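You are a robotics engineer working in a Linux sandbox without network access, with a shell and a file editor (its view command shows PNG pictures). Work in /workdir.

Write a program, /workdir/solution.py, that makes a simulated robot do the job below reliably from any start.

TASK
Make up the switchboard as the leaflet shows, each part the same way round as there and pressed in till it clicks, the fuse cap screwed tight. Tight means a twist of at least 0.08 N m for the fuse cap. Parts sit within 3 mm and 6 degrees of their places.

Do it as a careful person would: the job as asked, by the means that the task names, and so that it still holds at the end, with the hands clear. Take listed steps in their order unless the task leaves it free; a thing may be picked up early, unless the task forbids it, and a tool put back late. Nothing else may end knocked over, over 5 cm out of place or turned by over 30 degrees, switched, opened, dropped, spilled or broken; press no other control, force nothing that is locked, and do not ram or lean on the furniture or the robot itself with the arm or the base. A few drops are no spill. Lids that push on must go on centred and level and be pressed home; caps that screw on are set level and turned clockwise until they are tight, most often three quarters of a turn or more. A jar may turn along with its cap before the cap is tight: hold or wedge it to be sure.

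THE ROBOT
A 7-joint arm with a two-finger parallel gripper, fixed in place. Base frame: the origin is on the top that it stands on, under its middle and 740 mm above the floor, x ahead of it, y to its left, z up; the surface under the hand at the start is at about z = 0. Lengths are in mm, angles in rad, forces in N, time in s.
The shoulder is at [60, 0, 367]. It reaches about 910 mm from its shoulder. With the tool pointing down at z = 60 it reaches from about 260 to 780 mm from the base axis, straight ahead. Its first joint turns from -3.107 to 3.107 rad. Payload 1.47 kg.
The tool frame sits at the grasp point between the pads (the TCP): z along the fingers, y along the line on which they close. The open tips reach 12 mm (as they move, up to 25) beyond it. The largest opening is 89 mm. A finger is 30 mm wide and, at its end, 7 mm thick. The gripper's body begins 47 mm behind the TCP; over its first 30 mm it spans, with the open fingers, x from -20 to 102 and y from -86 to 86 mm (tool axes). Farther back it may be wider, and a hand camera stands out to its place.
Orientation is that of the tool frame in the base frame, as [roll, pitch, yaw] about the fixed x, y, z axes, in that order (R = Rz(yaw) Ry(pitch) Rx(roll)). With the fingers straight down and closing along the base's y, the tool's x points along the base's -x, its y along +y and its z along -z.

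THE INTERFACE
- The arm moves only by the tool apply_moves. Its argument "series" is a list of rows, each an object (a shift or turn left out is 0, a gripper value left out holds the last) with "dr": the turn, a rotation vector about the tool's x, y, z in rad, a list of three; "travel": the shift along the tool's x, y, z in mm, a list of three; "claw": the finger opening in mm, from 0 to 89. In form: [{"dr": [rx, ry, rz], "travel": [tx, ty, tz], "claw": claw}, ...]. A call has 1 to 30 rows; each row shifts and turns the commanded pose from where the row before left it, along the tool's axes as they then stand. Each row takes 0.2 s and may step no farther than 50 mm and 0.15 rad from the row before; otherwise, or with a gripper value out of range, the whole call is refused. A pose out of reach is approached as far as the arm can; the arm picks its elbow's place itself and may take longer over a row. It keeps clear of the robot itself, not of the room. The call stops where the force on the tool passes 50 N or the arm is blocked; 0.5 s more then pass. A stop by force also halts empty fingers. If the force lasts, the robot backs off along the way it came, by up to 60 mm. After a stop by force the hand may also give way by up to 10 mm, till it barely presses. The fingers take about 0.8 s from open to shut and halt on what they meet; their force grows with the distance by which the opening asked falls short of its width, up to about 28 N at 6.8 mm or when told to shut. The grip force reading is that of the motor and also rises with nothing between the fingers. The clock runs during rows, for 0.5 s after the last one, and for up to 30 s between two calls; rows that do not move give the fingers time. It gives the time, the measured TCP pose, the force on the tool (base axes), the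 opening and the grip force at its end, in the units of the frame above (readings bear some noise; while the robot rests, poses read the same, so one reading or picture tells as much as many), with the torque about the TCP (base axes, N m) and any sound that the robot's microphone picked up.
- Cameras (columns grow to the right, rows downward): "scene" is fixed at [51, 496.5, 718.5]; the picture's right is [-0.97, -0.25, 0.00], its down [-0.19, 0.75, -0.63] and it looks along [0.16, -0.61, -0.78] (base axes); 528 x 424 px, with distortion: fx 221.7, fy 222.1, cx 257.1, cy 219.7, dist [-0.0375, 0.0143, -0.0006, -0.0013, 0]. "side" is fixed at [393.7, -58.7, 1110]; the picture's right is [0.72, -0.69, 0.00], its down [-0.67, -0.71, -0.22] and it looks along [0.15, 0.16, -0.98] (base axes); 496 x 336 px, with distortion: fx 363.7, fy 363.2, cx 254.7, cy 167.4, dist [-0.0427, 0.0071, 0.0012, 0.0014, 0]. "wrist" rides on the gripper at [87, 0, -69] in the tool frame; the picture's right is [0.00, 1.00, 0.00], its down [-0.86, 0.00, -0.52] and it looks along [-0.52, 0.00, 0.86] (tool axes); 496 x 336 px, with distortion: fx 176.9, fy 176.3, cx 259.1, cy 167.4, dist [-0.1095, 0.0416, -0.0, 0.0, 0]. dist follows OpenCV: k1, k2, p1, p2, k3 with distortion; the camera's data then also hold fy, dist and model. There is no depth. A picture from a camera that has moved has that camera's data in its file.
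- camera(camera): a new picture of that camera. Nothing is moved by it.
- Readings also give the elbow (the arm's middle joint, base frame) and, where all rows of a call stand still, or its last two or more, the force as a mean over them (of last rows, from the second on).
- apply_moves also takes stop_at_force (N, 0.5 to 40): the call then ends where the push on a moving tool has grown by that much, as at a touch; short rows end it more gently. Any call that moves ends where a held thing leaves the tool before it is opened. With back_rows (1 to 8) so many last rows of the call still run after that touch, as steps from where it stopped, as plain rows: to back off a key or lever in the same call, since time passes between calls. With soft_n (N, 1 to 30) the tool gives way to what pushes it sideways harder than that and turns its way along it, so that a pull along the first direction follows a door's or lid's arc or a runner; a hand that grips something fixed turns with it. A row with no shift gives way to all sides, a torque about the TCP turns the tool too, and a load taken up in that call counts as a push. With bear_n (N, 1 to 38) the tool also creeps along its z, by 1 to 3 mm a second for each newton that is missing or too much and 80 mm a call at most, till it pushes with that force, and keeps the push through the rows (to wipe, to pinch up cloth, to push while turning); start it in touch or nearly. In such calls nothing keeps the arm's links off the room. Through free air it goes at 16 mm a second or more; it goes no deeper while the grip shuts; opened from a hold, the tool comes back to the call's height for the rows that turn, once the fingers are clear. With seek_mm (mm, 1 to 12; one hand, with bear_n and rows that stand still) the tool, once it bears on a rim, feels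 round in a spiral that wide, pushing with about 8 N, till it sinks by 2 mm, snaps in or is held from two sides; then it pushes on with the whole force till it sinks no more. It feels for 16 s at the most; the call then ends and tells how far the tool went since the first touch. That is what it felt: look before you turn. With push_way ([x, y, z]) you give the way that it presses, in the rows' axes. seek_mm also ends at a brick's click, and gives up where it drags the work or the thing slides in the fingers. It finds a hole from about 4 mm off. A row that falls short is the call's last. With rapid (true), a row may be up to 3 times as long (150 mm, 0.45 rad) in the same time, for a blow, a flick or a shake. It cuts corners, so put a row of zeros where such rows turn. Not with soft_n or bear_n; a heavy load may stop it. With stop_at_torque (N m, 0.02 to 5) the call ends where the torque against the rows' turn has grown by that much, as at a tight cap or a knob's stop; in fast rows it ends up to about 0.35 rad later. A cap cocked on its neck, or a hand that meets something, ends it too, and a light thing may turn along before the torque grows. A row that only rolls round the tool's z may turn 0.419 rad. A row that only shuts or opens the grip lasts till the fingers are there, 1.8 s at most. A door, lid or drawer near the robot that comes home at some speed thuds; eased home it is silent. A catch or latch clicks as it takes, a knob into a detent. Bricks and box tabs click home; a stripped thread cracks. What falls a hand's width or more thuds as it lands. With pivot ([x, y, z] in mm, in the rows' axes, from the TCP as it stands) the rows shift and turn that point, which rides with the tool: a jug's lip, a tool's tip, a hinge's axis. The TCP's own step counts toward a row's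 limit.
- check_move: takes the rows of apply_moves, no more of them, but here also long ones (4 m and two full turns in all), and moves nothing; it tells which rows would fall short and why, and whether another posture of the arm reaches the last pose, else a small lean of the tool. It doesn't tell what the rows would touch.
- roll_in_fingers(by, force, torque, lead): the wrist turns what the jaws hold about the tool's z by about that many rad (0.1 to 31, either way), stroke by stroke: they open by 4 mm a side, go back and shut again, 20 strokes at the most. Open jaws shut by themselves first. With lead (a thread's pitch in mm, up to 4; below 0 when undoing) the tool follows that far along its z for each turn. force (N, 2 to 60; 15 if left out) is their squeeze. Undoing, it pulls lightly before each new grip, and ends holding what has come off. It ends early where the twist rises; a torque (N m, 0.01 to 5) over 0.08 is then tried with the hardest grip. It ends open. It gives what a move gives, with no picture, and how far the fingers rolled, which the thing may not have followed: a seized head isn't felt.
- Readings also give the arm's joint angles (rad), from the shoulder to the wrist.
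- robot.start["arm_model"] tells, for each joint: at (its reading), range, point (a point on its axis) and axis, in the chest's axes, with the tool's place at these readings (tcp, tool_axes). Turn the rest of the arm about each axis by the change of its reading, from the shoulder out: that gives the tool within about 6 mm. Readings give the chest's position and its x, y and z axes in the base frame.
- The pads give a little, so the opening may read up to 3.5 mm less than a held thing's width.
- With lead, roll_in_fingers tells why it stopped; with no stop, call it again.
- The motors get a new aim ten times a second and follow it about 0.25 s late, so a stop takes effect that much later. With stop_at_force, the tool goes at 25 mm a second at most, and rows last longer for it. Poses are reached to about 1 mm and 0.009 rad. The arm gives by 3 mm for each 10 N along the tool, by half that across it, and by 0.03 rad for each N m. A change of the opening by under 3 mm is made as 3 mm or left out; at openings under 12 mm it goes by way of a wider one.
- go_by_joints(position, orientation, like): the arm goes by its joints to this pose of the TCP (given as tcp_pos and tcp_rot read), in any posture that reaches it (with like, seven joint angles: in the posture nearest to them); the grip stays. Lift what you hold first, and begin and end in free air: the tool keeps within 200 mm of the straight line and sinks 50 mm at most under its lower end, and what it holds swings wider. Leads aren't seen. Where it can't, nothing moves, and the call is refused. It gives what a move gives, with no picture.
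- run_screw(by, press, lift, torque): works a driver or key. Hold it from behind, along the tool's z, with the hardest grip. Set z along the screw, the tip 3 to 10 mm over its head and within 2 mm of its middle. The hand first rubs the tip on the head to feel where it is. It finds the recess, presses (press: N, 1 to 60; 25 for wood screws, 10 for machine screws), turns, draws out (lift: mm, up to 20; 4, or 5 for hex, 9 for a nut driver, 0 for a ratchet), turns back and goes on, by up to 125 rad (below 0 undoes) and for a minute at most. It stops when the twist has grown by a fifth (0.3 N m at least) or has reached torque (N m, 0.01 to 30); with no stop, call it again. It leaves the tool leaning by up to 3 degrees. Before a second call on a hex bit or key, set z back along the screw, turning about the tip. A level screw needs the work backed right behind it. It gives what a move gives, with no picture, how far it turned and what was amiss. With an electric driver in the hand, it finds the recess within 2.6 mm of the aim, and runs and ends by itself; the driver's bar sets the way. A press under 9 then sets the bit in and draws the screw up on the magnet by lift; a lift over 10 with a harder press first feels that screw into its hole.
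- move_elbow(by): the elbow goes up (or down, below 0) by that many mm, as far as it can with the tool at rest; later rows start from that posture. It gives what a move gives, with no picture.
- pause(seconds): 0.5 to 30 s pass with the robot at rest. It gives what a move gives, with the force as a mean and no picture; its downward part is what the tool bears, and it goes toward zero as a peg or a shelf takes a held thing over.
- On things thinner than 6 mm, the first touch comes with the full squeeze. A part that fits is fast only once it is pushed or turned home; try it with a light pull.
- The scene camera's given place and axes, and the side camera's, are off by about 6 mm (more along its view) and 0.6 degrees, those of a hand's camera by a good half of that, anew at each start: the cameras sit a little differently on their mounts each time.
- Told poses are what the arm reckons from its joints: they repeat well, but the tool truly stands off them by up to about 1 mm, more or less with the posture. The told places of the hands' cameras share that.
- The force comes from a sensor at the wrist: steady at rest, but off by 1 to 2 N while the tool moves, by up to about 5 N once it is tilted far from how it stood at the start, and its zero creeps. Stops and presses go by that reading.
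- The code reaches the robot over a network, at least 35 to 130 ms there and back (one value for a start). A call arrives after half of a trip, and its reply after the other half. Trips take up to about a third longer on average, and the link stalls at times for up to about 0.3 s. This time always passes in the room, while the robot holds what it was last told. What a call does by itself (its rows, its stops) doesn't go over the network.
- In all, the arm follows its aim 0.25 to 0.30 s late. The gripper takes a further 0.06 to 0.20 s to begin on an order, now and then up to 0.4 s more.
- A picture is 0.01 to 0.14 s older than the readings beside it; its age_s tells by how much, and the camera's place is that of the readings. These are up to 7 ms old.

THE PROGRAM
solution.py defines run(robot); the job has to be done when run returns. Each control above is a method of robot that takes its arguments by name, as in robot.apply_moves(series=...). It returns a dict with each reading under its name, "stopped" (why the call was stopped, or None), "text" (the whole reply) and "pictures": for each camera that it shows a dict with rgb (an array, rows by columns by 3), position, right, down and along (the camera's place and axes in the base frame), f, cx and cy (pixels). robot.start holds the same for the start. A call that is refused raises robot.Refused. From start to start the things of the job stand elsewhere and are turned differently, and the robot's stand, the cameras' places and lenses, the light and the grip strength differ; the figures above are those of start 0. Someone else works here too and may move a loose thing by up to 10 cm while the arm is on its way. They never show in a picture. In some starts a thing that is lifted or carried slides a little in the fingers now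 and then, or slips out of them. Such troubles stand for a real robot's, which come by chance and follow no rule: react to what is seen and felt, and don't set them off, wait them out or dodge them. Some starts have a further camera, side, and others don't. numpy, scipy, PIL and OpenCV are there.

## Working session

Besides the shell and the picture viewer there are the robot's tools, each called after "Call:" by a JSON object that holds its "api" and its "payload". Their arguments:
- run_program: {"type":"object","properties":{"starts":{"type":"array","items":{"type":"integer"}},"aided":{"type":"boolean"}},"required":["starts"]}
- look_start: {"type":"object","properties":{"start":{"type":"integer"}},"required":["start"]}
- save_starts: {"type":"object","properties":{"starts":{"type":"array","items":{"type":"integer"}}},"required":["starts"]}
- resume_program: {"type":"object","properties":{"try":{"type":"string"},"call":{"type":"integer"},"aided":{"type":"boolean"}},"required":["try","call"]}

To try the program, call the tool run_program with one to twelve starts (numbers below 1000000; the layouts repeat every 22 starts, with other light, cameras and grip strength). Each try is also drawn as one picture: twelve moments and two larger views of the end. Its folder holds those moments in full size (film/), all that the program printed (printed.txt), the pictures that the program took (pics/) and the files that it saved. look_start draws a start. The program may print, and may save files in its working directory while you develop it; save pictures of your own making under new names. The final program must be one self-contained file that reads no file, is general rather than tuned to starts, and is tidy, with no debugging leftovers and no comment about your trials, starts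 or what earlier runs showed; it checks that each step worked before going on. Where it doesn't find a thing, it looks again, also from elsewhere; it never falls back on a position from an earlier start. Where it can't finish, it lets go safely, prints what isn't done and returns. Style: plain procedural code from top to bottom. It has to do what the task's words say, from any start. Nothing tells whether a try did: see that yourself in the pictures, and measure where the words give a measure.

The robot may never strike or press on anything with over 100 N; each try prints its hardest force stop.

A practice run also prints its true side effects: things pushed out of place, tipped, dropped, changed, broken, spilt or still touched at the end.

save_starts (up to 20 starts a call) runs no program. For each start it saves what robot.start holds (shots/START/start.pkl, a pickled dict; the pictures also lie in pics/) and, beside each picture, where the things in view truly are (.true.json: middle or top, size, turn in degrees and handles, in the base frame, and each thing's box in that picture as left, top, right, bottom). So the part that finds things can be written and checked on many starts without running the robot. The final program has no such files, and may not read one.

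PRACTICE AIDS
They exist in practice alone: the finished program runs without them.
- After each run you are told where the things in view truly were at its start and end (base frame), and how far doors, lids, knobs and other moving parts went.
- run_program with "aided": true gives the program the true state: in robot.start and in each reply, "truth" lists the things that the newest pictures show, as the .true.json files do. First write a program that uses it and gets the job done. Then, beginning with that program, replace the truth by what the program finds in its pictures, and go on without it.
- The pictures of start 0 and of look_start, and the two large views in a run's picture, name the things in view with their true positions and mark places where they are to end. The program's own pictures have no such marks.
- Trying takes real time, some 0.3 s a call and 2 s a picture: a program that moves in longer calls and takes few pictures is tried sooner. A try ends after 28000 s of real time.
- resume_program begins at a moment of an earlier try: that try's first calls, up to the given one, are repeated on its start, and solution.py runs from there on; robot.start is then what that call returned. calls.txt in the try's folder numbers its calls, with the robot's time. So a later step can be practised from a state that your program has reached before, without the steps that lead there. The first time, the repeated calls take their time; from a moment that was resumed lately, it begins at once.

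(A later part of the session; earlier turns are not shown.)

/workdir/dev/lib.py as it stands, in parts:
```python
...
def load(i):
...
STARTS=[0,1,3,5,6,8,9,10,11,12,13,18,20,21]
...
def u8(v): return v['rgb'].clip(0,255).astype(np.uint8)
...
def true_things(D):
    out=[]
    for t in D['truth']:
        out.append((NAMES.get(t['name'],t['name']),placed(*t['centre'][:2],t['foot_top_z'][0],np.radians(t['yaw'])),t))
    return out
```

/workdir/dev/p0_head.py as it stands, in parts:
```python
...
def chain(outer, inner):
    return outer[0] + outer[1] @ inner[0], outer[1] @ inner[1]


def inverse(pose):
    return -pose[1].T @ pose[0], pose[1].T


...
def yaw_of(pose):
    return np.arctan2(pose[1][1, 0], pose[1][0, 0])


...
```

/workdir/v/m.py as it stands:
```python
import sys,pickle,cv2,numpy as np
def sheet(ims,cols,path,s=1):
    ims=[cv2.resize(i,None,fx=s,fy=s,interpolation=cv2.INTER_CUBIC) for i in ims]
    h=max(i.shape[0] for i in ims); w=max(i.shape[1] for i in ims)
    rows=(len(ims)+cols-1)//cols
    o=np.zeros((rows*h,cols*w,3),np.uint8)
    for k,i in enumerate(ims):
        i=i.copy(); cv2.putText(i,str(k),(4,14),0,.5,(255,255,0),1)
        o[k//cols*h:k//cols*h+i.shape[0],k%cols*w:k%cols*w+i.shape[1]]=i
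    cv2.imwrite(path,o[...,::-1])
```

```bash
cd /workdir; cat dev/p2_camera.py dev/lib.py dev/gather.py dev/t2.py
```

```text
# ---------------------------------------------------------------- pictures

SIZE = (544, 368)
CAMERA = {'error': np.zeros(6), 'gain': np.ones(3)}


def view_from(picture, opening):
    """A wrist picture without its lens distortion, and a mask of what the hand leaves free."""
    if 'map' not in CAMERA:
        lens = np.array([[picture['f'], 0, picture['cx']], [0, picture['fy'], picture['cy']], [0, 0, 1]])
        ideal = np.array([[picture['f'], 0, SIZE[0] / 2], [0, picture['f'], SIZE[1] / 2], [0, 0, 1]])
        CAMERA['map'] = cv2.initUndistortRectifyMap(lens, np.array(picture['dist'], float), None, ideal, SIZE, cv2.CV_32FC1)
        CAMERA['f'] = picture['f']
    u, v = CAMERA['map']
    rgb = np.asarray(picture['rgb'], np.float32)
    view = {'rgb': cv2.remap(rgb, u, v, cv2.INTER_CUBIC, borderMode=cv2.BORDER_REPLICATE),
            'told': (np.array(picture['position'], float),
                     Rotation.from_matrix(np.array([picture['right'], picture['down'], picture['along']]).T).as_matrix())}
    aside = abs(u - picture['cx'])
    hand = (v > 280) | ((v > 186 + .3 * np.maximum(aside - opening - 15, 0)) & (aside > .62 * opening - 4))
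    view['free'] = ~hand & (u > 1) & (v > 1) & (u < rgb.shape[1] - 2)
    return view


def eye_of(view, error=None):
    """The camera's pose, corrected for how it sits on its mount."""
    error = CAMERA['error'] if error is None else error
    return chain(view['told'], (error[:3], turn(error[3:] / 100)))


def project(eye, points):
    local = (points - eye[0]) @ eye[1]
    return local[..., :2] * (CAMERA['f'] / np.maximum(local[..., 2:], 5)) + np.array(SIZE) / 2


def pixels(image, spots):
    """The nearest pixels; the picture's border stands for all that lies outside."""
    return image[np.clip(spots[..., 1] + .5, 0, SIZE[1] - 1).astype(int), np.clip(spots[..., 0] + .5, 0, SIZE[0] - 1).astype(int)]


def find_edges(view, eye, edges, reach, sign):
    """Looks across each model edge for the strongest step; sign 1 wants the solid brighter, 0 takes any step."""
    spots = project(eye, edges[:, :3])
    along = project(eye, edges[:, :3] + edges[:, 6:9]) - spots
    along /= np.linalg.norm(along, axis=1)[:, None] + 1e-9
    across = np.c_[along[:, 1], -along[:, 0]]
    across *= np.sign((across * (project(eye, edges[:, :3] + edges[:, 3:6]) - spots)).sum(1))[:, None]
    steps = np.arange(-reach - 1.25, reach + 1.26, .25)
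    line = spots[:, None] + across[:, None] * steps[:, None]
    profile = sum(cv2.remap(view['rgb'], (line + k * along[:, None]).astype(np.float32), None, cv2.INTER_CUBIC) for k in (-1, 0, 1)) / 3
    change = profile[:, :-6] - profile[:, 6:]
    strength = sign * change.sum(2) / 1.7 if sign else np.linalg.norm(change, axis=2)
    steps, rows = steps[3:-3], np.arange(len(edges))
    peaks = (strength[:, 1:-1] >= strength[:, :-2]) & (strength[:, 1:-1] >= strength[:, 2:])
    best = (peaks * strength[:, 1:-1] * np.exp(-.7 * (steps[1:-1] / reach) ** 2)).argmax(1) + 1
    before, peak, after = (strength[rows, best + k] for k in (-1, 0, 1))
    offset = steps[best] + .125 * np.clip((after - before) / (2 * peak - before - after + 1e-9), -2, 2)
    return spots + across * offset[:, None], across, (peak > 7) & peaks[rows, best - 1] & pixels(view['free'], spots)


def fit_edges(views, things, reaches, play, calibrate=False):
    """Moves things, given as (edges, pose, sign), till their edges lie on those in the views.

    play tells how far each thing may shift and turn (in 0.01 rad) along and about the base's axes.
    Returns the poses and the share of edge points that were found in their places.
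    """
    edges = [np.c_[rows, np.cross(UP, rows[:, 3:6])] for rows, _, _ in things]
    spring = 1 / np.r_[np.tile(play, len(things)), [5, 5, 5, 1, 1, 1] if calibrate else []]
    state = np.zeros(len(spring))

    def unpack(state):
        poses = [(pose[0] + s[:3], turn(s[3:] / 100) @ pose[1]) for (_, pose, _), s in zip(things, state.reshape(-1, 6))]
        return poses, [eye_of(view, CAMERA['error'] + (state[-6:] if calibrate else 0)) for view in views]

    def misses(state, found):
        poses, eyes = unpack(state)
        return np.concatenate([((project(eyes[v], carry(poses[t], points)) - spots) * across).sum(1)
                               for v, t, points, spots, across in found])

    for reach in reaches:
        poses, eyes = unpack(state)
        found, sought = [], 0
        for (v, view), (t, pose) in itertools.product(enumerate(views), enumerate(poses)):
            rows = np.c_[carry(pose, edges[t][:, :3]), edges[t][:, 3:6] @ pose[1].T, edges[t][:, 6:] @ pose[1].T]
            sight = eyes[v][0] - rows[:, :3]
            clear = (sight @ pose[1][:, 2] > .55 * np.linalg.norm(sight, axis=1)) & pixels(view['free'], project(eyes[v], rows[:, :3]))
            clear &= ((sight * rows[:, 3:6]).sum(1) < 0) | (things[t][2] <= 0)
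            if clear.any():
                spots, across, good = find_edges(view, eyes[v], rows[clear], reach, things[t][2])
                found.append((v, t, edges[t][clear][good, :3], spots[good], across[good]))
                sought += clear.sum()
        if not found:
            return poses, 0.
        for _ in range(3):
            miss = misses(state, found)
            slopes = np.array([(misses(state + .01 * unit, found) - miss) / .01 for unit in np.eye(len(state))])
            weighted = slopes / (1 + (4 * miss / reach) ** 2)
            state -= np.linalg.solve(weighted @ slopes.T + np.diag(spring ** 2), weighted @ miss + spring ** 2 * state)
    share = (abs(misses(state, found)) < .7).sum() / sought
    poses, _ = unpack(state)
    if calibrate:
        CAMERA['error'] = CAMERA['error'] + state[-6:]
    return poses, share

import glob,pickle,sys,time,os
sys.path[:0]=['/workdir/v','/workdir']
for _f in sorted(glob.glob('/workdir/dev/p[0-9]_*.py')): exec(compile(open(_f).read(),_f,'exec'))
from m import sheet
def load(i):
    f=sorted(glob.glob(f'/workdir/runs/01[56]_start{i}/pics.pkl'))[0]; D=pickle.load(open(f,'rb'))
    CAMERA.clear(); CAMERA.update(error=np.zeros(6),gain=np.ones(3))
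    D['views']=[view_from(p['pic'],p['opening']) for p in D['pics']]
    T={}
    for L in [D['start']['truth']]+[p['truth'] for p in D['pics']]:
        for t in L:
            if not any(k[0]==t['name'] and np.linalg.norm(np.array(k[1])-t['centre'])<8 for k in T): T[t['name'],tuple(t['centre'])]=t
    D['truth']=list(T.values()); return D
STARTS=[0,1,3,5,6,8,9,10,11,12,13,18,20,21]
def draw(view,name,pose,im,s=1,col=(0,255,255),o=(0,0)):
    eye=eye_of(view)
    for pc in SHAPES[name]:
        u=((project(eye,carry(pose,corners_of(pc)))-o+.5)*s-.5); n=len(u)//2
        for q in (u[:n],u[n:]): cv2.polylines(im,[np.round(q*16).astype(np.int32)],True,col,1,cv2.LINE_AA,4)
def u8(v): return v['rgb'].clip(0,255).astype(np.uint8)
NAMES={'indicator lamp':'lamp','socket module':'socket','charger module':'charger','grey grid':'grid','gold face plate':'face plate','cartridge fuse':'fuse'}
def true_things(D):
    out=[]
    for t in D['truth']:
        out.append((NAMES.get(t['name'],t['name']),placed(*t['centre'][:2],t['foot_top_z'][0],np.radians(t['yaw'])),t))
    return out
import pickle
import cv2
import numpy as np
from scipy.spatial.transform import Rotation

NOW = {}
ARM = {}
UP = np.array([0., 0., 1.])
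def turn(v): return cv2.Rodrigues(np.asarray(v, float))[0]
def turn_of(M): return Rotation.from_matrix(M).as_rotvec()
def down(yaw): return turn(UP * yaw) @ np.diag([1., -1., -1.])
def read_arm(start):
    m = start['arm_model']; C = np.array(start['chest axes']).T; c = np.array(start['chest position'])
    ax = np.array(m['axis']) @ C.T
    ARM.update(at=np.array(m['at']), range=np.array(m['range']), point=np.array(m['point']) @ C.T + c,
               axis=ax / np.linalg.norm(ax, axis=1)[:, None], tcp=C @ m['tcp'] + c,
               axes=Rotation.from_matrix(C @ np.array(m['tool_axes']).T).as_matrix())
    ARM['shoulder'] = forward(np.zeros(7))[2][0]
def forward(q):
    R, t, points, axes = np.eye(3), np.zeros(3), [], []
    for point, axis, angle in zip(ARM['point'], ARM['axis'], q - ARM['at']):
        points.append(R @ point + t); axes.append(R @ axis)
        Q = turn(axis * angle); t = t + R @ (point - Q @ point); R = R @ Q
    return R @ ARM['tcp'] + t, R @ ARM['axes'], np.array(points), np.array(axes)
FREE = [0, 1, 3, 4, 5, 6]
def joints_for(p, R, seed=None):
    az = np.arctan2(p[1] - ARM['shoulder'][1], p[0] - ARM['shoulder'][0])
    if seed is None:
        spin = np.arctan2(R[1, 0] - R[0, 1] * -1, R[0, 0] - R[1, 1])
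        seed = [az, 0.2, 0, 1.8, 0, 1.2, (az - spin + np.pi) % (2 * np.pi) - np.pi]
    q = np.array(seed, float)
    for _ in range(30):
        t, M, points, axes = forward(q)
        e = np.r_[(p - t) / 300, turn_of(R @ M.T)]
        if np.linalg.norm(e) < 1e-3: return q
        J = np.vstack([np.cross(axes, t - points).T / 300, axes.T])[:, FREE]
        dq = np.linalg.solve(J.T @ J + 1e-3 * np.eye(6), J.T @ e)
        q[FREE] += dq * min(1, 0.5 / abs(dq).max())
        q = np.clip(q, ARM['range'][:, 0] + .12, ARM['range'][:, 1] - .12)
    return None
def view_pose(target, dist, spin=0.):
    az = np.arctan2(target[1] - ARM['shoulder'][1], target[0] - ARM['shoulder'][0])
    out = np.array([np.cos(az), np.sin(az), 0])
    for lean in (0, .2, -.2, .4, -.4, .6, .8, 1.):
        R = turn(np.cross(out, UP) * lean) @ down(az + spin)
        p = target - R @ (np.array([87, 0, -69]) + dist * np.array([-.24, 0, .97]))
        q = joints_for(p, R)
        if q is not None and q[3] > .7 and np.hypot(p[0], p[1]) > 230: return p, R, q
def run(robot):
    read_arm(robot.start); pics = []
    g = [t for t in robot.start['truth'] if t['name'] == 'grey grid'][0]
    K = turn(UP * np.radians(g['yaw'])); O = np.array([*g['centre'][:2], 0]) - K @ [-255, 127, 0]
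    def look(tag, target, dist, spin=0.):
        v = view_pose(np.array(target, float), dist, spin)
        if v is None: print(tag, 'no pose'); return
        p, R, q = v
        try: r = robot.go_by_joints(position=list(p), orientation=list(Rotation.from_matrix(R).as_euler('xyz')), like=list(q))
        except robot.Refused as x: print(tag, 'refused', x, q.round(2)); return
        c = robot.camera(camera='wrist')
        pics.append(dict(tag=tag, pic=c['pictures']['wrist'], tcp_pos=r['tcp_pos'], tcp_rot=r['tcp_rot'], truth=c.get('truth'), opening=r['opening'], q=r['joint angles']))
        if r['stopped']: print(tag, r['stopped'])
        return c
    look('over', [430, 0, 0], 540)
    for s in (-1.5, 0, 1.5): look('box', O + [0, 0, 40], 260, s)
    for x, y in ((0, 140), (-260, 100), (-380, -60), (-200, -90), (0, -140), (200, -90), (380, -60), (260, 100)):
        look('survey', O + K @ [x, y, 25], 290)
    T = [t for t in robot.start['truth'] if 'grid' not in t['name'] and 'plate' not in t['name']]
    T.sort(key=lambda t: -t['tilt'] - .01 * abs((t['yaw'] - g['yaw'] + 180) % 360 - 180))
    for t in T[:2]: look('close ' + t['name'], t['centre'], 225, .8)
    pickle.dump(dict(pics=pics, K=K, O=O, start=robot.start), open('pics.pkl', 'wb'))
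    print(len(pics), pics[-1]['q'])
exec(open('/workdir/dev/lib.py').read())
BOX=rim(113,75,57,8)
GRID=np.vstack([rim(113,75,13,10),rim(92.5,20.8,13,10,(0,34),-1),rim(92.5,20.8,13,10,(0,-34),-1)])
PLATE=np.vstack([rim(115,77,8,10),rim(94.5,23.25,8,10,(0,34),-1),rim(94.5,23.25,8,10,(0,-34),-1)])
out={}
for i in STARTS:
    D=load(i); kit=(D['O'],D['K']); V=D['views'][1:12]; t=time.time()
    (b,),s0=fit_edges(V[:3],[(BOX,kit,1)],(8,6,4,2),[20,20,.01,.01,.01,10],True)
    e0=CAMERA['error'].copy()
    ps,s=fit_edges(V,[(BOX,b,1),(GRID,chain(b,placed(-255,127,19)),1),(PLATE,chain(b,placed(255,127,24)),1)],(4,3,2,1.5),[20,20,.01,.01,.01,10],True)
    print(i,'%.1fs %.2f %.2f'%(time.time()-t,s0,s),e0.round(1),CAMERA['error'].round(2),'box',chain(inverse(kit),ps[0])[0][:2].round(1),'%.2f'%np.degrees(yaw_of(chain(inverse(kit),ps[0]))),*[chain(inverse(ps[0]),p)[0][:2].round(1) for p in ps[1:]])
    out[i]=(CAMERA['error'],ps)
pickle.dump(out,open('/workdir/dev/cal.pkl','wb'))
```

```bash
cd /workdir; cat dev/t3.py dev/t4.py dev/t5.py dev/fing.py dev/faces.py; cat v/m.py; ls v shots | head -80; cat exp.py
```

```text
exec(open('/workdir/dev/lib.py').read())
COLOURS=dict.fromkeys('white black mark grey slate steel glass port red yellow orange brass blue green gold cream'.split())
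cal=pickle.load(open('dev/cal.pkl','rb')); S={}
for i in STARTS:
    D=load(i); CAMERA['error'],ps=cal[i]; b=ps[0]; V=D['views'][1:]
    def col(v,P):
        u=project(eye_of(v),P); return pixels(v['rgb'],u)[pixels(v['free'],u)]
    P=carry(b,[(x,y,15) for x in range(-70,71,10) for y in(-30,-22,22,30)])
    ref=np.array([np.median(col(v,P),0) for v in V[:3]])
    Pm=carry(b,[(x,y,12) for x in range(-100,101,10) for y in(105,190)])
    Pt=carry(b,[(x,y,0) for x in range(-100,101,10) for y in(-200,-220)])
    print(i,'box',ref.round().tolist(),'mat',np.median(col(V[3],Pm),0).round(),'table',np.median(col(V[7],Pt),0).round())
    g=np.array([200,193,173])/ref.mean(0)
    T=[(n,p) for n,p,t in true_things(D) if t['tilt']==0 and n not in('grid','face plate')]+[('grid',ps[1]),('face plate',ps[2]),('knob',chain(b,placed(-319.7,-72.8,12)))]
    for v in V:
        e=eye_of(v)
        for n,p in T:
            if np.linalg.norm(e[0]-p[0])>380: continue
            for pc in SHAPES[n]:
                c,o,lo,hi=pc
                r=surface(n,3); r=r[(r[:,7]==list(COLOURS).index(c))&(depth_in(pc,r[:,:3])>-.01)]
                for side in (0,1):
                    q=r[(r[:,5]==1) if side==0 else (r[:,5]==0)]
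                    if len(q)==0: continue
                    if side: q=q[abs(q[:,2]-(lo+hi)/2)<(hi-lo)*.3]; 
                    else:
                        d=depth_in((c,o,-99,99),q[:,:3]); q=q[d>=min(2.5,d.max()-.1)]
                    if side and (hi-lo<8 or n in('grid','face plate')): continue
                    W=carry(p,q[:,:3]); s=e[0]-W; vis=((q[:,3:6]@p[1].T)*s).sum(1)>.35*np.linalg.norm(s,axis=1)
                    if vis.any(): S.setdefault((c if n!='knob' else 'knob',side),[]).append(col(v,W[vis])*g)
        X=np.array([(x,y,12) for x in range(-370,371,10) for y in(-40,-35,-112)]+[(x,y,0) for x in range(-450,451,10) for y in(-200,-230,-260)]); W=carry(b,X)
        for nm,m in(('mat',X[:,2]>0),('table',X[:,2]==0)): S.setdefault((nm,0),[]).append(col(v,W[m&(np.linalg.norm(W-e[0],axis=1)<420)])*g)
S={k:np.vstack(v) for k,v in S.items()}; pickle.dump(S,open('dev/col.pkl','wb'))
ims=[]
for k,c in sorted(S.items()):
    im=np.full((256,512,3),90,np.uint8); c=c[RANDOM.permutation(len(c))[:3000]]; m=c.mean(1)
    for a in range(0,300,50): im[255-int(a*.85)]=110
    im[:,76]=im[:,256+128]=120
    for cc,mm in zip(c,m):
        y=int(255-np.clip(mm,0,299)*.85)
        im[y,int(np.clip(76+(cc[0]-cc[2]),0,255))]=(255,255,0); im[y,int(np.clip(384+(cc[1]-(cc[0]+cc[2])/2)*1.5,256,511))]=(0,255,255)
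    cv2.putText(im,'%s %d %s'%(*k,np.median(c,0).round().astype(int)),(150,14),0,.5,(255,255,255),1); ims.append(im)
sheet(ims,4,'v/a.png',.95)
exec(open('/workdir/dev/lib.py').read())
cal=pickle.load(open('dev/cal.pkl','rb')); ims=[]
STAND=[block('black',138,172,78,100,(3,37))]; SHAPES['stand']=STAND
for i,k in((3,6),(3,7),(9,6),(10,7),(12,9),(12,10),(11,12),(11,13),(3,12),(5,12),(13,12),(20,12)):
    D=load(i); CAMERA['error'],ps=cal[i]; v=D['views'][k]; im=(255*(u8(v)/255)**.75).astype(np.uint8); draw(v,'stand',placed(),im); ims.append(im[:300,30:510])
sheet(ims,4,'v/a.png',1)
for i in STARTS:
    D=load(i); CAMERA['error'],ps=cal[i]
    P=carry(ps[0],[(x,y,15) for x in range(-70,71,10) for y in(-30,-22,22,30)])
    ref=np.mean([np.median(pixels(v['rgb'],project(eye_of(v),P)),0) for v in D['views'][1:4]],0)
    b=np.median(D['pics'][0]['pic']['rgb'][305:330,200:320].reshape(-1,3),0); print(i,b,(b/ref*[200,193,173]).round(),D['start']['chest position'],D['start']['tcp_pos'],end='\n')
exec(open('/workdir/dev/lib.py').read())
cal=pickle.load(open('dev/cal.pkl','rb')); ims=[]
for i,z in ((21,12),(10,24)):
    D=load(i); CAMERA['error'],ps=cal[i]; s=2
    X,Y=np.meshgrid(np.arange(-460,460,1/s),np.arange(260,-160,-1/s)); P=carry(ps[0],np.stack([X,Y,0*X+z],-1)); acc=0;W=0
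    for v in D['views'][1:]:
        e=eye_of(v); u=project(e,P); d=e[0]-P; w=pixels(v['free'],u)*(d[...,2]/np.linalg.norm(d,axis=2))**80+1e-30
        acc=acc+cv2.remap(v['rgb'],u.astype(np.float32),None,cv2.INTER_CUBIC)*w[...,None]; W=W+w
    im=(255*((acc/W[...,None]).clip(0,255)/255)**.75).astype(np.uint8)
    for x in range(-450,460,50):
        for y in range(-150,260,50): cv2.circle(im,((x+460)*s,(260-y)*s),2,(0,255,255),-1)
    ims.append(im)
sheet(ims,1,'v/a.png',1)
import sys; sys.path[:0]=['v']
from m import *
from meas import *
from base import pose
h=np.array([-2.73,1.58,-0.43,-0.16,0.69,0.24])
P=pickle.load(open('runs/014_start14/pics.pkl','rb')); Q=pickle.load(open('runs/005_start14/pics.pkl','rb'));W=pickle.load(open('runs/006_start14/pics.pkl','rb'))
ims=[]
for p in (W[17],P[2],P[-1]):
    c=fix(p[0],h); t,R=pose(dict(tcp_pos=p[1],tcp_rot=p[2])); s=6
    Y,Z=np.meshgrid(np.arange(-10,95,1/s),np.arange(-60,35,1/s))
    uv=proj(c,np.stack([0*Y+15,Y,Z],-1)@R.T+t).astype(np.float32)
    im=cv2.remap((255*(c['rgb']/255.)**.5).astype(np.uint8),uv[...,0],uv[...,1],cv2.INTER_CUBIC)
    for y in range(-10,95,10):
        for z in range(-60,35,10): cv2.circle(im,((y+10)*s,(z+60)*s),2 if y and z else 4,(0,255,255),-1)
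    ims.append(im)
sheet(ims,3,'v/a.png',1)
import sys; sys.path[:0]=['v']
from m import *
from meas import *
from base import KK,OO
h=np.array([-2.73,1.58,-0.43,-0.16,0.69,0.24])
P=pickle.load(open('runs/006_start14/pics.pkl','rb'))
def face(k,x,y,z,yaw=0,r=30,s=6):
    c=fix(P[k][0],h); a=np.radians(yaw); R=KK@rv2m([0,0,a])
    im=ortho(c,OO+KK@[x,y,0],R,z,(-r,r),(-r,r),s).copy()
    for t in range(-r,r+1,10):
        for u in range(-r,r+1,10): cv2.circle(im,(int((t+r)*s),int((r-u)*s)),1,(0,255,255),-1)
    return im
ims=[face(0,-324,5,47),face(1,-271,5,46),face(2,-218,5,47),face(4,165,5,43),face(4,165,5,48),face(10,-170,-73,43),face(10,-247,-73,43),face(12,52.1,-148,31,217),face(13,309,-139,18),face(15,43,114.3,30,r=36,s=5),face(20,-99.2,122.1,30,170,r=36,s=5),face(20,0,150,44),face(17,50,0,17.5,r=36,s=5),face(10,-320,-73,26),face(20,0,150,24)]
sheet(ims,5,'v/a.png',1)
import sys,pickle,cv2,numpy as np
def sheet(ims,cols,path,s=1):
    ims=[cv2.resize(i,None,fx=s,fy=s,interpolation=cv2.INTER_CUBIC) for i in ims]
    h=max(i.shape[0] for i in ims); w=max(i.shape[1] for i in ims)
    rows=(len(ims)+cols-1)//cols
    o=np.zeros((rows*h,cols*w,3),np.uint8)
    for k,i in enumerate(ims):
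        i=i.copy(); cv2.putText(i,str(k),(4,14),0,.5,(255,255,0),1)
        o[k//cols*h:k//cols*h+i.shape[0],k%cols*w:k%cols*w+i.shape[1]]=i
    cv2.imwrite(path,o[...,::-1])
shots:
0
1
10
11
12
13
14
15
16
17
18
19
2
20
21
22
23
24
25
26
27
28
29
3
30
31
32
33
34
35
36
37
38
39
4
5
6
7
8
9

v:
a.png
b.png
c.png
l.png
l0.png
l1.png
l2.png
l3.png
l4.png
l5.png
m.py
def find(robot,name,x,y):
    mv(robot,kp(x,y,135),kd(0),claw=70); shot(robot)
    c=[(np.linalg.norm((KK.T@(t['centre']-OO))[:2]-[x,y]),i) for i,t in enumerate(S['truth']) if name in t['name']]
    t=S['truth'][min(c)[1]]; p=KK.T@(t['centre']-OO)
    return p[0],p[1],t['foot_top_z'][0],np.radians((t['yaw']+45+180)%360-180)
def thumb2(robot,x,y,ztop,yaw,w=0,fmax=30,zend=0):
    mv(robot,kp(x,y,ztop+25+6),kd(yaw),claw=w); act(robot,[{}]*3)
    act(robot,[{'travel':[0,0,1]}]*20,stop_at_force=3); print('thumb',end='')
    for k in range(24):
        F=pose(S['r'])[1].T@S['r']['force']
        r=act(robot,[{'travel':[.1*F[0],.1*F[1],1.5]},{}]); F=KK.T@r['force']
        print(' %.1f/%.0f,%.0f,%.0f'%(r['tcp_pos'][2]-tip(w),*F),'SNAP' if 'heard' in r['text'] else '',end='')
        if 'heard' in r['text'] or r['force'][2]>fmax: break
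    print(); act(robot,[{'travel':[0,0,-25]}]*2)
def push2(robot,g,zend,fmax=26):
    for k in range(24):
        z=S['r']['tcp_pos'][2]-g
        if z<zend+.5: break
        F=pose(S['r'])[1].T@S['r']['force']
        r=act(robot,[{'travel':[.1*F[0],.1*F[1],min(z-zend,2)]},{}]); F=KK.T@r['force']
        print(' %.1f/%.0f,%.0f,%.0f'%(r['tcp_pos'][2]-g,*F),'SNAP' if 'heard' in r['text'] else '',end='')
        if F[2]>fmax or 'heard' in r['text']: break
    print(); return 'heard' in S['r']['text']
def run(robot):
    S['r']=robot.start; init_arm(robot.start); P=np.pi/2
    jump(robot,[400,0,330],down(0))
    for name,x,y,tx in(('neutral',-99,122,-50),('earth',43,114,50)):
        x,y,z,a=find(robot,name,x,y); a=(a+P)%np.pi-P
        g=pick(robot,x,y,z+6,a,12,26); shot(robot)
        enter(robot,tx,0,g[2]-z+17.5,kd(0),'seek'); push2(robot,g[2]-z,10)
        up(robot,26); shot(robot); tr(name)
    g=pick(robot,-255,127-34,22,P,50,62); shot(robot)
    lower(robot,0,-34,22+tip(50)+42,P,g,dist=20)
    up(robot,62); thumb2(robot,0,0,66,0)
    for (name,x,y,tx,ty,off,zt,zend) in [('lamp',-271,5,-82.25,34,0,24,40),('holder',165,5,-58.75,34,5,24,40),('light',-324,5,-35.25,34,5,24,40),('light',-165,5,-11.75,34,5,24,40),('light',218,5,11.75,34,0,25,51),('bell',271,5,35.25,34,5,24,40),('fan',-247,-73,70.5,34,0,24,40),
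        ('socket',-170,-73,-70.5,-34,0,24,40),('socket',217,-112,0,-34,0,24,40),('charger',52,-148,70.5,-34,0,24,40),('power',-218,5,-35.25,-34,0,25,51),('power',348,-1,35.25,-34,0,25,40)]:
        print('==',name,S['r']['time'])
        x,y,z,a=find(robot,name,x,y); fl=0
        if abs(a)>2: a-=np.sign(a)*np.pi; fl=1
        g=pick(robot,x+off*np.cos(a),y+off*np.sin(a),z+zt,a,45,62); shot(robot)
        R=kd(0)
        if fl and name=='power': R=kd(np.pi); jump(robot,kp(200,0,220),kd(0)); jump(robot,kp(tx,ty,220),R)
        mv(robot,kp(tx+off,ty,135),R); shot(robot)
        enter(robot,tx+off,ty,g[2]-z+65,R,'seek'); s=push2(robot,g[2]-z,zend)
        up(robot,52); shot(robot); tr(name)
        if not s:
            if fl: jump(robot,kp(tx,ty,220),kd(0))
            thumb2(robot,tx,ty-(6 if name=='power' else 0),88,0,w=20 if name=='fan' else 0); shot(robot); tr(name)
    shot(robot); tr('')
    print('== plate',S['r']['time'])
    R=rv2m(KK@[0,-.12,0])@kd(0); z=27.5+tip(21.5); d=-40
    mv(robot,kp(255+d,127,130),R,claw=36); mv(robot,kp(255+d,127,z+15),R); mv(robot,kp(255+d,127,z),R,n=2); say('at')
    act(robot,[{'claw':0},{},{},{}]); say('grip'); mv(robot,kp(255+d,127,130),R); act(robot,[{}]*3); say('up'); shot(robot); tr('plate')
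    mv(robot,kp(d,0,130),R); mv(robot,kp(d,0,z+55),R,n=2); shot(robot); tr('plate')
    act(robot,[{'travel':list(R.T@[0,0,-1])}]*20,stop_at_force=3); say('touch'); shot(robot); tr('plate')
    up(robot,28); shot(robot); tr('plate'); thumb2(robot,0,0,75,0,fmax=36); shot(robot); tr('plate')
```

```bash
cd /workdir; cat base.py tl.py meas.py; ls runs/015_start0 runs/015_start0/pics | head -40
```

```text
import numpy as np, cv2, pickle, time
from scipy.spatial.transform import Rotation as Rot
def rz(a):
    return Rot.from_rotvec([0,0,a]).as_matrix()
def pose(r):
    return np.array(r['tcp_pos'],float), Rot.from_euler('xyz',r['tcp_rot']).as_matrix()
def down(yaw):
    return rz(yaw)@np.diag([1.,-1,-1])
def rows_to(p,R,p1,R1,step=45,turn=0.14,claw=None):
    rv=Rot.from_matrix(R.T@R1).as_rotvec()
    n=int(max(1,np.ceil(np.linalg.norm(p1-p)/step),np.ceil(np.linalg.norm(rv)/turn)))
    rows=[];Rk=R;d=Rot.from_rotvec(rv/n).as_matrix()
    for k in range(n):
        row={'dr':list(rv/n),'travel':list(Rk.T@(p1-p)/n)}
        if claw is not None: row['claw']=claw
        rows.append(row);Rk=Rk@d
    return rows
S={}
def go(robot,p1,R1,**kw):
    p,R=pose(S['r'])
    rows=rows_to(p,R,np.array(p1,float),R1,**kw)
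    for k in range(0,len(rows),30):
        S['r']=robot.apply_moves(series=rows[k:k+30])
    p,R=pose(S['r'])
    print('go err',(p-p1).round(1),Rot.from_matrix(R1.T@R).as_rotvec().round(3),S['r']['stopped'],S['r']['joint angles'],list(S['r'].get('pictures',{})))
    return S['r']
def rv2m(v):
    return cv2.Rodrigues(np.asarray(v,float))[0]
def m2rv(M):
    return Rot.from_matrix(M).as_rotvec()
ARM={}
def init_arm(start):
    m=start['arm_model']; C=np.array(start['chest axes']).T; c=np.array(start['chest position'])
    ARM.update(at=np.array(m['at']),rng=np.array(m['range']),pt=np.array(m['point'])@C.T+c,ax=np.array(m['axis'])@C.T,tcp=C@m['tcp']+c,R=C@np.array(m['tool_axes']).T)
    ARM['ax']/=np.linalg.norm(ARM['ax'],axis=1)[:,None]
    ARM['R']=Rot.from_matrix(ARM['R']).as_matrix()
def fk(q):
    R=np.eye(3);t=np.zeros(3);pts=[];axs=[]
    for i in range(7):
        pts.append(R@ARM['pt'][i]+t);axs.append(R@ARM['ax'][i])
        Q=rv2m(ARM['ax'][i]*(q[i]-ARM['at'][i]))
        t=t+R@(ARM['pt'][i]-Q@ARM['pt'][i]);R=R@Q
    return R@ARM['tcp']+t,R@ARM['R'],np.array(pts),np.array(axs)
def ik(p,R,q0,it=60):
    q=np.array(q0,float)
    for k in range(it):
        t,M,pts,axs=fk(q)
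        e=np.r_[(p-t)/300,m2rv(R@M.T)]
        J=np.vstack([np.cross(axs,t-pts).T/300,axs.T])
        Ji=J.T@np.linalg.inv(J@J.T+1e-3*np.eye(6))
        n=np.zeros(7); n[2]=-0.3*q[2]
        dq=Ji@e+(np.eye(7)-Ji@J)@n*(k<it-15)
        q=np.clip(q+dq*min(1,0.4/max(1e-9,abs(dq).max())),ARM['rng'][:,0]+.02,ARM['rng'][:,1]-.02)
    t,M,_,_=fk(q)
    return q,np.linalg.norm(p-t)+100*np.linalg.norm(m2rv(R@M.T))
def posture(p,R):
    az=np.arctan2(p[1],p[0]-60); best=None
    for q5,q6 in((0,1.2),(1.5,1.2),(-1.5,1.2)):
      for q7 in(0,-2,2):
        q,e=ik(p,R,[az,0,0,1.2,q5,q6,q7])
        c=e*10+abs(q[2])+0.3*abs(q[4])+0.1*abs(q[6])
        if best is None or c<best[0]: best=(c,q,e)
      if best[2]<0.5: break
    return best[1],best[2]
def jump(robot,p,R):
    p=np.array(p,float);q,e=posture(p,R)
    try:
        S['r']=robot.go_by_joints(position=list(p),orientation=list(Rot.from_matrix(R).as_euler('xyz')),like=list(q))
    except robot.Refused as x:
        print('refused',x,q.round(2),e); return
    pp,RR=pose(S['r'])
    print('jump',round(e,1),q.round(2),S['r']['joint angles'],(pp-p).round(1),S['r']['time'],S['r']['stopped'])
def act(robot,rows,**kw):
    S['r']=r=robot.apply_moves(series=rows,**kw); return r
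def say(tag,r=None):
    r=r or S['r']
    extra=[l[:70] for l in r['text'].split('\n') if l.startswith(('heard','the tool went','out of','rolled','the fingers'))]
    p=KK.T@(np.array(r['tcp_pos'])-OO)
    print(tag,p.round(1),'F',(KK.T@r['force']).round(1),'o',r['opening'],(r['stopped'] or '')[15:45],*extra)
def mv(robot,p1,R1,n=1,**kw):
    p,R=pose(S['r']); claw=kw.pop('claw',None); step=kw.pop('step',45)
    rows=rows_to(p,R,np.array(p1,float),R1,claw=claw,step=step)
    for k in range(0,len(rows),30): act(robot,rows[k:k+30],**kw)
    for k in range(n-1):
        p,R=pose(S['r']); act(robot,rows_to(p,R,np.array(p1,float),R1))
def err(p1,R1):
    p,R=pose(S['r']); return (p-p1).round(1),(1000*m2rv(R@R1.T)).round()
KK=rz(np.radians(-45)); OO=np.array([501,-120.5,0])+KK@[.6,-5.1,0]
def kp(x,y,z): return OO+KK@[x,y,z]
def kd(yaw): return KK@down(yaw)
def tip(w): return 25.2-55+np.sqrt(55**2-((w-17)/2)**2)
PICS=[]
def shot(robot):
    r=robot.camera(camera='wrist'); PICS.append((r['pictures']['wrist'],S['r']['tcp_pos'],S['r']['tcp_rot'])); pickle.dump(PICS,open('pics.pkl','wb')); S['truth']=r.get('truth')
def tr(name):
    for t in S['truth']:
        if name in t['name']: print('   truth',t['name'],(KK.T@(t['centre']-OO)).round(1),t['yaw']+45,t['tilt'],t['foot_top_z'])
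def pick(robot,x,y,ztip,yaw,w,wopen,H=130):
    R=kd(yaw)
    mv(robot,kp(x,y,H),R,claw=wopen); mv(robot,kp(x,y,ztip+tip(w)+30),R); mv(robot,kp(x,y,ztip+tip(w)),R,n=2,step=15); say('at')
    act(robot,[{'claw':0},{},{},{}]); say('grip')
    p,R1=pose(S['r']); 
    mv(robot,kp(x,y,H),R); act(robot,[{}]*3); say('lifted')
    return p-kp(x,y,0)
def lower(robot,x,y,z,yaw,d,H=130,dist=14,f=4):
    R=kd(yaw)
    mv(robot,kp(x,y,H),R); mv(robot,kp(x,y,z),R,n=2); say('over'); shot(robot)
    act(robot,[{'travel':[0,0,1]}]*dist,stop_at_force=f); say('touch')
def press(robot,f):
    act(robot,[{}]*10,bear_n=f); say('bear %d'%f)
def up(robot,w,H=130):
    act(robot,[{'claw':w},{},{},{}]); say('open'); p,R=pose(S['r']); mv(robot,[p[0],p[1],H],R)

def thumb(robot,x,y,ztop,yaw,w=0,fmax=36):
    p,R=pose(S['r']); mv(robot,kp(x,y,ztop+25+12),kd(yaw),claw=w); act(robot,[{}]*3)
    act(robot,[{'travel':[0,0,1]}]*20,stop_at_force=3); say('thumb touch')
    for k in range(12):
        r=act(robot,[{'travel':[0,0,1.2]},{}]); 
        print('   %.1f/%.0f'%(r['tcp_pos'][2]-tip(w),r['force'][2]),'SNAP' if 'heard' in r['text'] else '',end='')
        if 'heard' in r['text'] or r['force'][2]>fmax: break
    print(); say('pressed'); act(robot,[{'travel':[0,0,-25]}]*2)
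def enter(robot,x,y,zrim,R,mode):
    # zrim: TCP height when the part meets the rim
    mv(robot,kp(x,y,zrim+20),R); mv(robot,kp(x,y,zrim+2),R,n=2)
    act(robot,[{'travel':[0,0,1]}]*7,stop_at_force=3); say('probe')
    t=S['r']['time']
    if S['r']['tcp_pos'][2]>zrim-2.5:
        if mode=='seek':
            act(robot,[{}]*2,bear_n=4,seek_mm=3); say('seek %.0fs %s'%(S['r']['time']-t,S['r'].get('mean force')))
        else:
            last=np.zeros(3)
            for k in range(1,30):
                a=np.sqrt(k)*3.0; v=.42*np.sqrt(k)*np.array([np.cos(a),np.sin(a),0])
                act(robot,[{'travel':list(v-last)},{}],bear_n=3); last=v
                if S['r']['tcp_pos'][2]<zrim-2.5: break
            say('spiral %d %.0fs'%(k,S['r']['time']-t))
def push(robot,zend,fmax=20):
    for k in range(14):
        z=S['r']['tcp_pos'][2]
        if z<zend+.7: break
        F=pose(S['r'])[1].T@S['r']['force']
        r=act(robot,[{'travel':[.12*F[0],.12*F[1],min(z-zend,3)]},{},{}]); F=KK.T@r['mean force']
        print(' %.1f/%.0f,%.0f,%.0f'%(r['tcp_pos'][2]-zend,*F),'SNAP' if 'heard' in r['text'] else '',end='')
        if F[2]>fmax: break
    print()
import json,glob,pickle,numpy as np,cv2
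def proj(c,P):
    P=np.asarray(P,float)-np.asarray(c['position'])
    z=P@np.asarray(c['along']); x=P@np.asarray(c['right'])/z; y=P@np.asarray(c['down'])/z
    k1,k2,p1,p2,k3=c['dist']; r2=x*x+y*y
    d=1+k1*r2+k2*r2*r2+k3*r2**3
    u=x*d+2*p1*x*y+p2*(r2+2*x*x); v=y*d+p1*(r2+2*y*y)+2*p2*x*y
    u=np.where(z>1,u*c['f']+c['cx'],-1e4); v=np.where(z>1,v*c['fy']+c['cy'],-1e4)
    return np.stack([u,v],-1)
def truth(i):
    d={}
    for f in glob.glob(f'/workdir/shots/{i}/pics/*.true.json'):
        for t in json.load(open(f))['things']:
            d[(t['name'],tuple(t['centre']))]=t
    return list(d.values())
def frame(i):
    g=[t for t in truth(i) if t['name']=='grey grid'][0]
    a=np.radians(g['yaw']); R=np.array([[np.cos(a),-np.sin(a),0],[np.sin(a),np.cos(a),0],[0,0,1]])
    o=np.array([*g['centre'][:2],0])-R@np.array([-255,122,0])
    return o,R
def ortho(c,o,R,z,xr,yr,s):
    xs=np.arange(xr[0],xr[1],1/s); ys=np.arange(yr[1],yr[0],-1/s)
    X,Y=np.meshgrid(xs,ys); P=np.stack([X,Y,0*X+z],-1)@R.T+o
    uv=proj(c,P).astype(np.float32)
    return cv2.remap(c['rgb'],uv[...,0],uv[...,1],cv2.INTER_CUBIC)
import numpy as np,cv2,pickle
from scipy.optimize import least_squares
from scipy.ndimage import map_coordinates
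from tl import *
def rv2m(v): return cv2.Rodrigues(np.asarray(v,float))[0]
def fix(c,h):
    R=np.array([c['right'],c['down'],c['along']]).T
    d=dict(c); d['position']=c['position']+R@h[:3]; R=R@rv2m(h[3:6]/100)
    d['right'],d['down'],d['along']=R.T; return d
def rect(x0,x1,y0,y1,z,m=3):
    return [((x0+m,y0,z),(x1-m,y0,z)),((x1,y0+m,z),(x1,y1-m,z)),((x1-m,y1,z),(x0+m,y1,z)),((x0,y1-m,z),(x0,y0+m,z))]
def samp(segs,n=12):
    s=np.array(segs,float); t=np.linspace(0,1,n)[None,:,None]
    P=s[:,:1]*(1-t)+s[:,1:]*t; T=(s[:,1]-s[:,0]); T/=np.linalg.norm(T,axis=1)[:,None]
    return P.reshape(-1,3),np.repeat(T,n,0)
def search(c,P,T,w,pol=0):
    u=proj(c,P); t=proj(c,P+T*.5)-u; t/=np.linalg.norm(t,axis=1)[:,None]+1e-9; n=np.c_[t[:,1],-t[:,0]]
    s=np.arange(-w-1,w+1.01,.25)
    q=u[:,None]+n[:,None]*s[None,:,None]
    g=c.setdefault('g',c['rgb'].astype(np.float32))
    pr=sum(cv2.remap(g,(q[...,0]+k*t[:,:1]).astype(np.float32),(q[...,1]+k*t[:,1:]).astype(np.float32),cv2.INTER_CUBIC) for k in(-1.5,0,1.5))/3
    d=pr[:,4:]-pr[:,:-4]; s2=s[2:-2]
    m=np.linalg.norm(d,axis=2) if pol==0 else pol*d.sum(2)/1.7
    k=np.clip((m*np.exp(-(s2/w)**2*.7)).argmax(1),1,len(s2)-2); i=np.arange(len(k))
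    for _ in range(3): k=np.clip(k+(m[i,k+1]>m[i,k])*1-(m[i,k-1]>m[i,k])*1,1,len(s2)-2)
    a,b,e=m[i,k-1],m[i,k],m[i,k+1]; off=s2[k]+.25*np.clip(.5*(a-e)/(a-2*b+e-1e-9),-1,1)
    fing=(u[:,1]>195)&(abs(u[:,0]-259)>60)|(u[:,1]>290)
    ok=(b>10)&(u[:,0]>5)&(u[:,0]<490)&(u[:,1]>5)&~fing
    return u+n*off[:,None],n,ok
def fit(cams,model,x0,h,free_h=False,ws=(6,4,3,2,1.5,1.5),pol=0,o=None,K=None,n=12):
    x=np.r_[x0,h] if free_h else np.array(x0,float); nx=len(x0)
    def pts(x):
        P,T=samp(model(x[:nx]),n); return P@K.T+o,T@K.T
    for w in ws:
        hh=x[nx:] if free_h else h
        P,T=pts(x); obs=[search(fix(c,hh),P,T,w,pol) for c in cams]
        def res(x):
            P,_=pts(x); hh=x[nx:] if free_h else h
            return np.concatenate([((proj(fix(c,hh),P)-u)*nn).sum(1)[ok] for c,(u,nn,ok) in zip(cams,obs)]+[(x[:nx]-x0)*.02])
        r=least_squares(res,x,loss='cauchy',f_scale=w/5); x=r.x
    return x,np.median(abs(r.fun))
runs/015_start0:
calls.txt
film
film.png
pics
pics.pkl
printed.txt
solution.py

runs/015_start0/pics:
000_scene.json
000_scene.png
000_side.json
000_side.png
000_wrist.json
000_wrist.png
002_wrist.json
002_wrist.png
005_wrist.json
005_wrist.png
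007_wrist.json
007_wrist.png
010_wrist.json
010_wrist.png
012_wrist.json
012_wrist.png
014_wrist.json
014_wrist.png
017_wrist.json
017_wrist.png
019_wrist.json
019_wrist.png
021_wrist.json
021_wrist.png
024_wrist.json
024_wrist.png
026_wrist.json
026_wrist.png
028_wrist.json
028_wrist.png
```

```bash
cd /workdir; cat > dev/s1.py <<'E'
exec(open('/workdir/dev/lib.py').read())
D=load(int(sys.argv[1]))
sheet([u8(v) for v in D['views'][:12]],3,'v/a.png',1)
for i in STARTS:
    D=load(i); kit=(D['O'],D['K'])
    print(i,' | '.join('%s(%d,%d,%d;%d°t%d)'%(n[:7],*chain(inverse(kit),p)[0],(t['yaw']-np.degrees(yaw_of(kit))+180)%360-180,t['tilt']) for n,p,t in true_things(D) if n not in('grid','face plate')))
print(D['truth'][0])
E
python3 dev/s1.py 11
```

```text
0 neutral(93,117,12;57°t0) | earth b(-91,171,12;-2°t0) | lamp(-271,5,12;0°t0) | fuse ho(165,5,12;0°t0) | light s(-59,123,12;-54°t0) | light s(-324,5,12;0°t0) | light s(218,5,12;0°t0) | bell pu(271,5,12;0°t0) | fan reg(-247,-73,12;0°t0) | socket(-170,-73,12;0°t0) | socket(243,-165,0;-84°t0) | charger(-39,-171,0;-43°t0) | power s(-218,5,12;0°t0) | power s(366,9,12;-109°t0) | fuse(0,150,12;0°t0)
1 neutral(-85,175,12;139°t0) | earth b(80,156,12;-33°t0) | lamp(-270,5,12;0°t0) | fuse ho(165,4,12;0°t0) | light s(-164,5,12;0°t0) | light s(-409,67,0;-8°t0) | light s(218,4,12;0°t0) | bell pu(271,4,12;0°t0) | fan reg(-246,-72,12;0°t0) | socket(-169,-73,12;0°t0) | socket(297,-95,12;-174°t0) | charger(158,-131,-2;-38°t18) | power s(-217,4,12;0°t0) | power s(360,-5,12;-138°t0) | fuse(0,150,12;0°t0)
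3 neutral(-51,129,12;173°t0) | earth b(91,148,12;-1°t0) | lamp(-289,18,12;118°t0) | fuse ho(165,4,12;0°t0) | light s(-164,5,12;0°t0) | light s(-352,14,12;116°t0) | light s(218,4,12;0°t0) | bell pu(308,-3,12;59°t0) | fan reg(-247,-73,12;0°t0) | socket(-170,-73,12;0°t0) | socket(286,-163,0;-53°t0) | charger(46,-114,12;-9°t0) | power s(-218,5,12;0°t0) | power s(398,-7,-3;-180°t49) | fuse(0,150,12;0°t0)
5 neutral(92,178,12;-18°t0) | earth b(70,129,12;0°t0) | lamp(-270,5,12;0°t0) | fuse ho(-84,123,12;175°t0) | light s(-164,5,12;0°t0) | light s(-408,27,-3;-93°t30) | light s(201,-7,12;39°t0) | bell pu(271,4,12;0°t0) | fan reg(-51,-138,-1;-99°t20) | socket(-169,-73,12;0°t0) | socket(237,-87,12;-81°t0) | charger(70,-150,0;158°t0) | power s(-217,4,12;0°t0) | power s(370,13,12;-109°t0) | fuse(0,150,12;0°t0)
6 neutral(-43,113,12;-145°t0) | earth b(82,126,12;-168°t0) | lamp(-270,5,12;0°t0) | fuse ho(58,191,12;80°t0) | light s(-164,5,12;0°t0) | light s(-323,4,12;0°t0) | light s(218,4,12;0°t0) | bell pu(271,4,12;0°t0) | fan reg(-2,-160,0;-159°t0) | socket(-201,-61,12;174°t0) | socket(239,-169,0;156°t0) | charger(151,-140,-1;51°t21) | power s(-217,4,12;0°t0) | power s(324,4,12;0°t0) | fuse(0,150,12;0°t0)
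8 neutral(-53,173,12;52°t0) | earth b(77,108,12;2°t0) | lamp(-271,5,12;0°t0) | fuse ho(165,5,12;0°t0) | light s(-155,20,12;87°t0) | light s(-324,5,12;0°t0) | light s(41,153,12;-128°t0) | bell pu(238,1,12;120°t0) | fan reg(-247,-73,12;0°t0) | socket(-158,-65,12;78°t0) | socket(307,-140,-2;165°t21) | charger(134,-138,0;88°t0) | power s(-218,5,12;0°t0) | power s(372,26,12;92°t0) | fuse(0,150,12;0°t0)
9 neutral(-87,116,12;23°t0) | earth b(109,154,12;-85°t0) | lamp(-271,4,12;0°t0) | fuse ho(164,4,12;0°t0) | light s(-164,-8,12;-145°t0) | light s(-324,5,12;0°t0) | light s(217,5,12;0°t0) | bell pu(270,4,12;0°t0) | fan reg(-247,-73,12;0°t0) | socket(-170,-73,12;0°t0) | socket(311,-135,-1;101°t22) | charger(78,-172,0;-132°t0) | power s(-218,4,12;0°t0) | power s(406,-1,-2;-57°t23) | fuse(0,149,12;0°t0)
10 neutral(-31,122,12;-169°t0) | earth b(68,148,12;22°t0) | lamp(-271,4,12;0°t0) | fuse ho(164,4,12;0°t0) | light s(-165,4,12;0°t0) | light s(-324,5,12;0°t0) | light s(50,193,12;-92°t0) | bell pu(232,-9,12;-108°t0) | fan reg(-19,-135,-2;-173°t24) | socket(-170,-73,12;0°t0) | socket(404,-85,-2;145°t19) | charger(153,-68,12;-71°t0) | power s(-218,4,12;0°t0) | power s(349,-16,12;133°t0) | fuse(0,149,12;0°t0)
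11 neutral(61,123,12;62°t0) | earth b(67,179,12;164°t0) | lamp(-433,9,-3;-100°t83) | fuse ho(165,4,12;0°t0) | light s(-164,5,12;0°t0) | light s(-324,5,12;0°t0) | light s(218,4,12;0°t0) | bell pu(307,7,12;64°t0) | fan reg(-164,-65,12;143°t0) | socket(50,-163,0;-136°t0) | socket(207,-144,0;163°t0) | charger(-43,-148,0;86°t0) | power s(-218,5,12;0°t0) | power s(433,-45,-2;122°t85) | fuse(0,150,12;0°t0)
12 fuse(0,150,12;0°t0) | neutral(-43,154,12;-73°t0) | earth b(210,-3,12;-113°t0) | lamp(-270,5,12;0°t0) | fuse ho(165,5,12;0°t0) | light s(-164,5,12;0°t0) | light s(-323,5,12;0°t0) | light s(77,170,12;-73°t0) | bell pu(378,-13,12;-21°t0) | fan reg(-246,-73,12;0°t0) | socket(-35,-144,0;60°t0) | socket(300,-67,12;113°t0) | charger(64,-159,0;18°t0) | power s(-217,5,12;0°t0) | power s(289,-5,12;71°t0)
13 neutral(-81,178,12;6°t0) | earth b(27,124,12;-177°t0) | lamp(-270,5,12;0°t0) | fuse ho(77,172,12;175°t0) | light s(-164,5,12;0°t0) | light s(-436,31,-2;18°t85) | light s(218,4,12;0°t0) | bell pu(271,4,12;0°t0) | fan reg(-15,-114,12;-2°t0) | socket(-169,-73,12;0°t0) | socket(204,-112,12;-93°t0) | charger(117,-148,0;-97°t0) | power s(-217,4,12;0°t0) | power s(324,4,12;0°t0) | fuse(0,150,12;0°t0)
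18 neutral(30,98,12;-6°t0) | earth b(4,187,12;4°t0) | lamp(-271,4,12;0°t0) | fuse ho(150,-15,12;-100°t0) | light s(-86,165,12;78°t0) | light s(-324,5,12;0°t0) | light s(218,4,12;0°t0) | bell pu(271,5,12;0°t0) | fan reg(-247,-73,12;0°t0) | socket(-169,-73,12;0°t0) | socket(256,-169,0;-163°t0) | charger(181,-130,-2;-45°t19) | power s(-218,5,12;0°t0) | power s(358,0,12;-178°t0) | fuse(0,150,12;0°t0)
20 neutral(-76,110,12;178°t0) | earth b(-48,173,12;53°t0) | lamp(-271,4,12;0°t0) | fuse ho(164,4,12;0°t0) | light s(-156,-13,12;-112°t0) | light s(-351,23,12;76°t0) | light s(217,5,12;0°t0) | bell pu(362,-16,12;179°t0) | fan reg(-247,-73,12;0°t0) | socket(-170,-73,12;0°t0) | socket(302,-139,-2;-164°t21) | charger(63,-164,0;78°t0) | power s(-218,4,12;0°t0) | power s(323,5,12;0°t0) | fuse(0,149,12;0°t0)
21 fuse(0,150,12;0°t0) | neutral(-56,131,12;-4°t0) | earth b(55,164,12;-101°t0) | lamp(-271,5,12;0°t0) | fuse ho(156,-7,12;-25°t0) | light s(-165,5,12;0°t0) | light s(-324,5,12;0°t0) | light s(218,5,12;0°t0) | bell pu(271,5,12;0°t0) | fan reg(-247,-73,12;0°t0) | socket(-170,-73,12;0°t0) | socket(210,-143,0;94°t0) | charger(138,-155,0;-30°t0) | power s(-218,5,12;0°t0) | power s(324,5,12;0°t0)
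{'name': 'cartridge fuse', 'centre': [490.0, 414.0, 28.0], 'size': [6.0, 6.0, 32.0], 'yaw': 0.0, 'tilt': 0, 'foot_top_z': [12.0, 44.0]}
```

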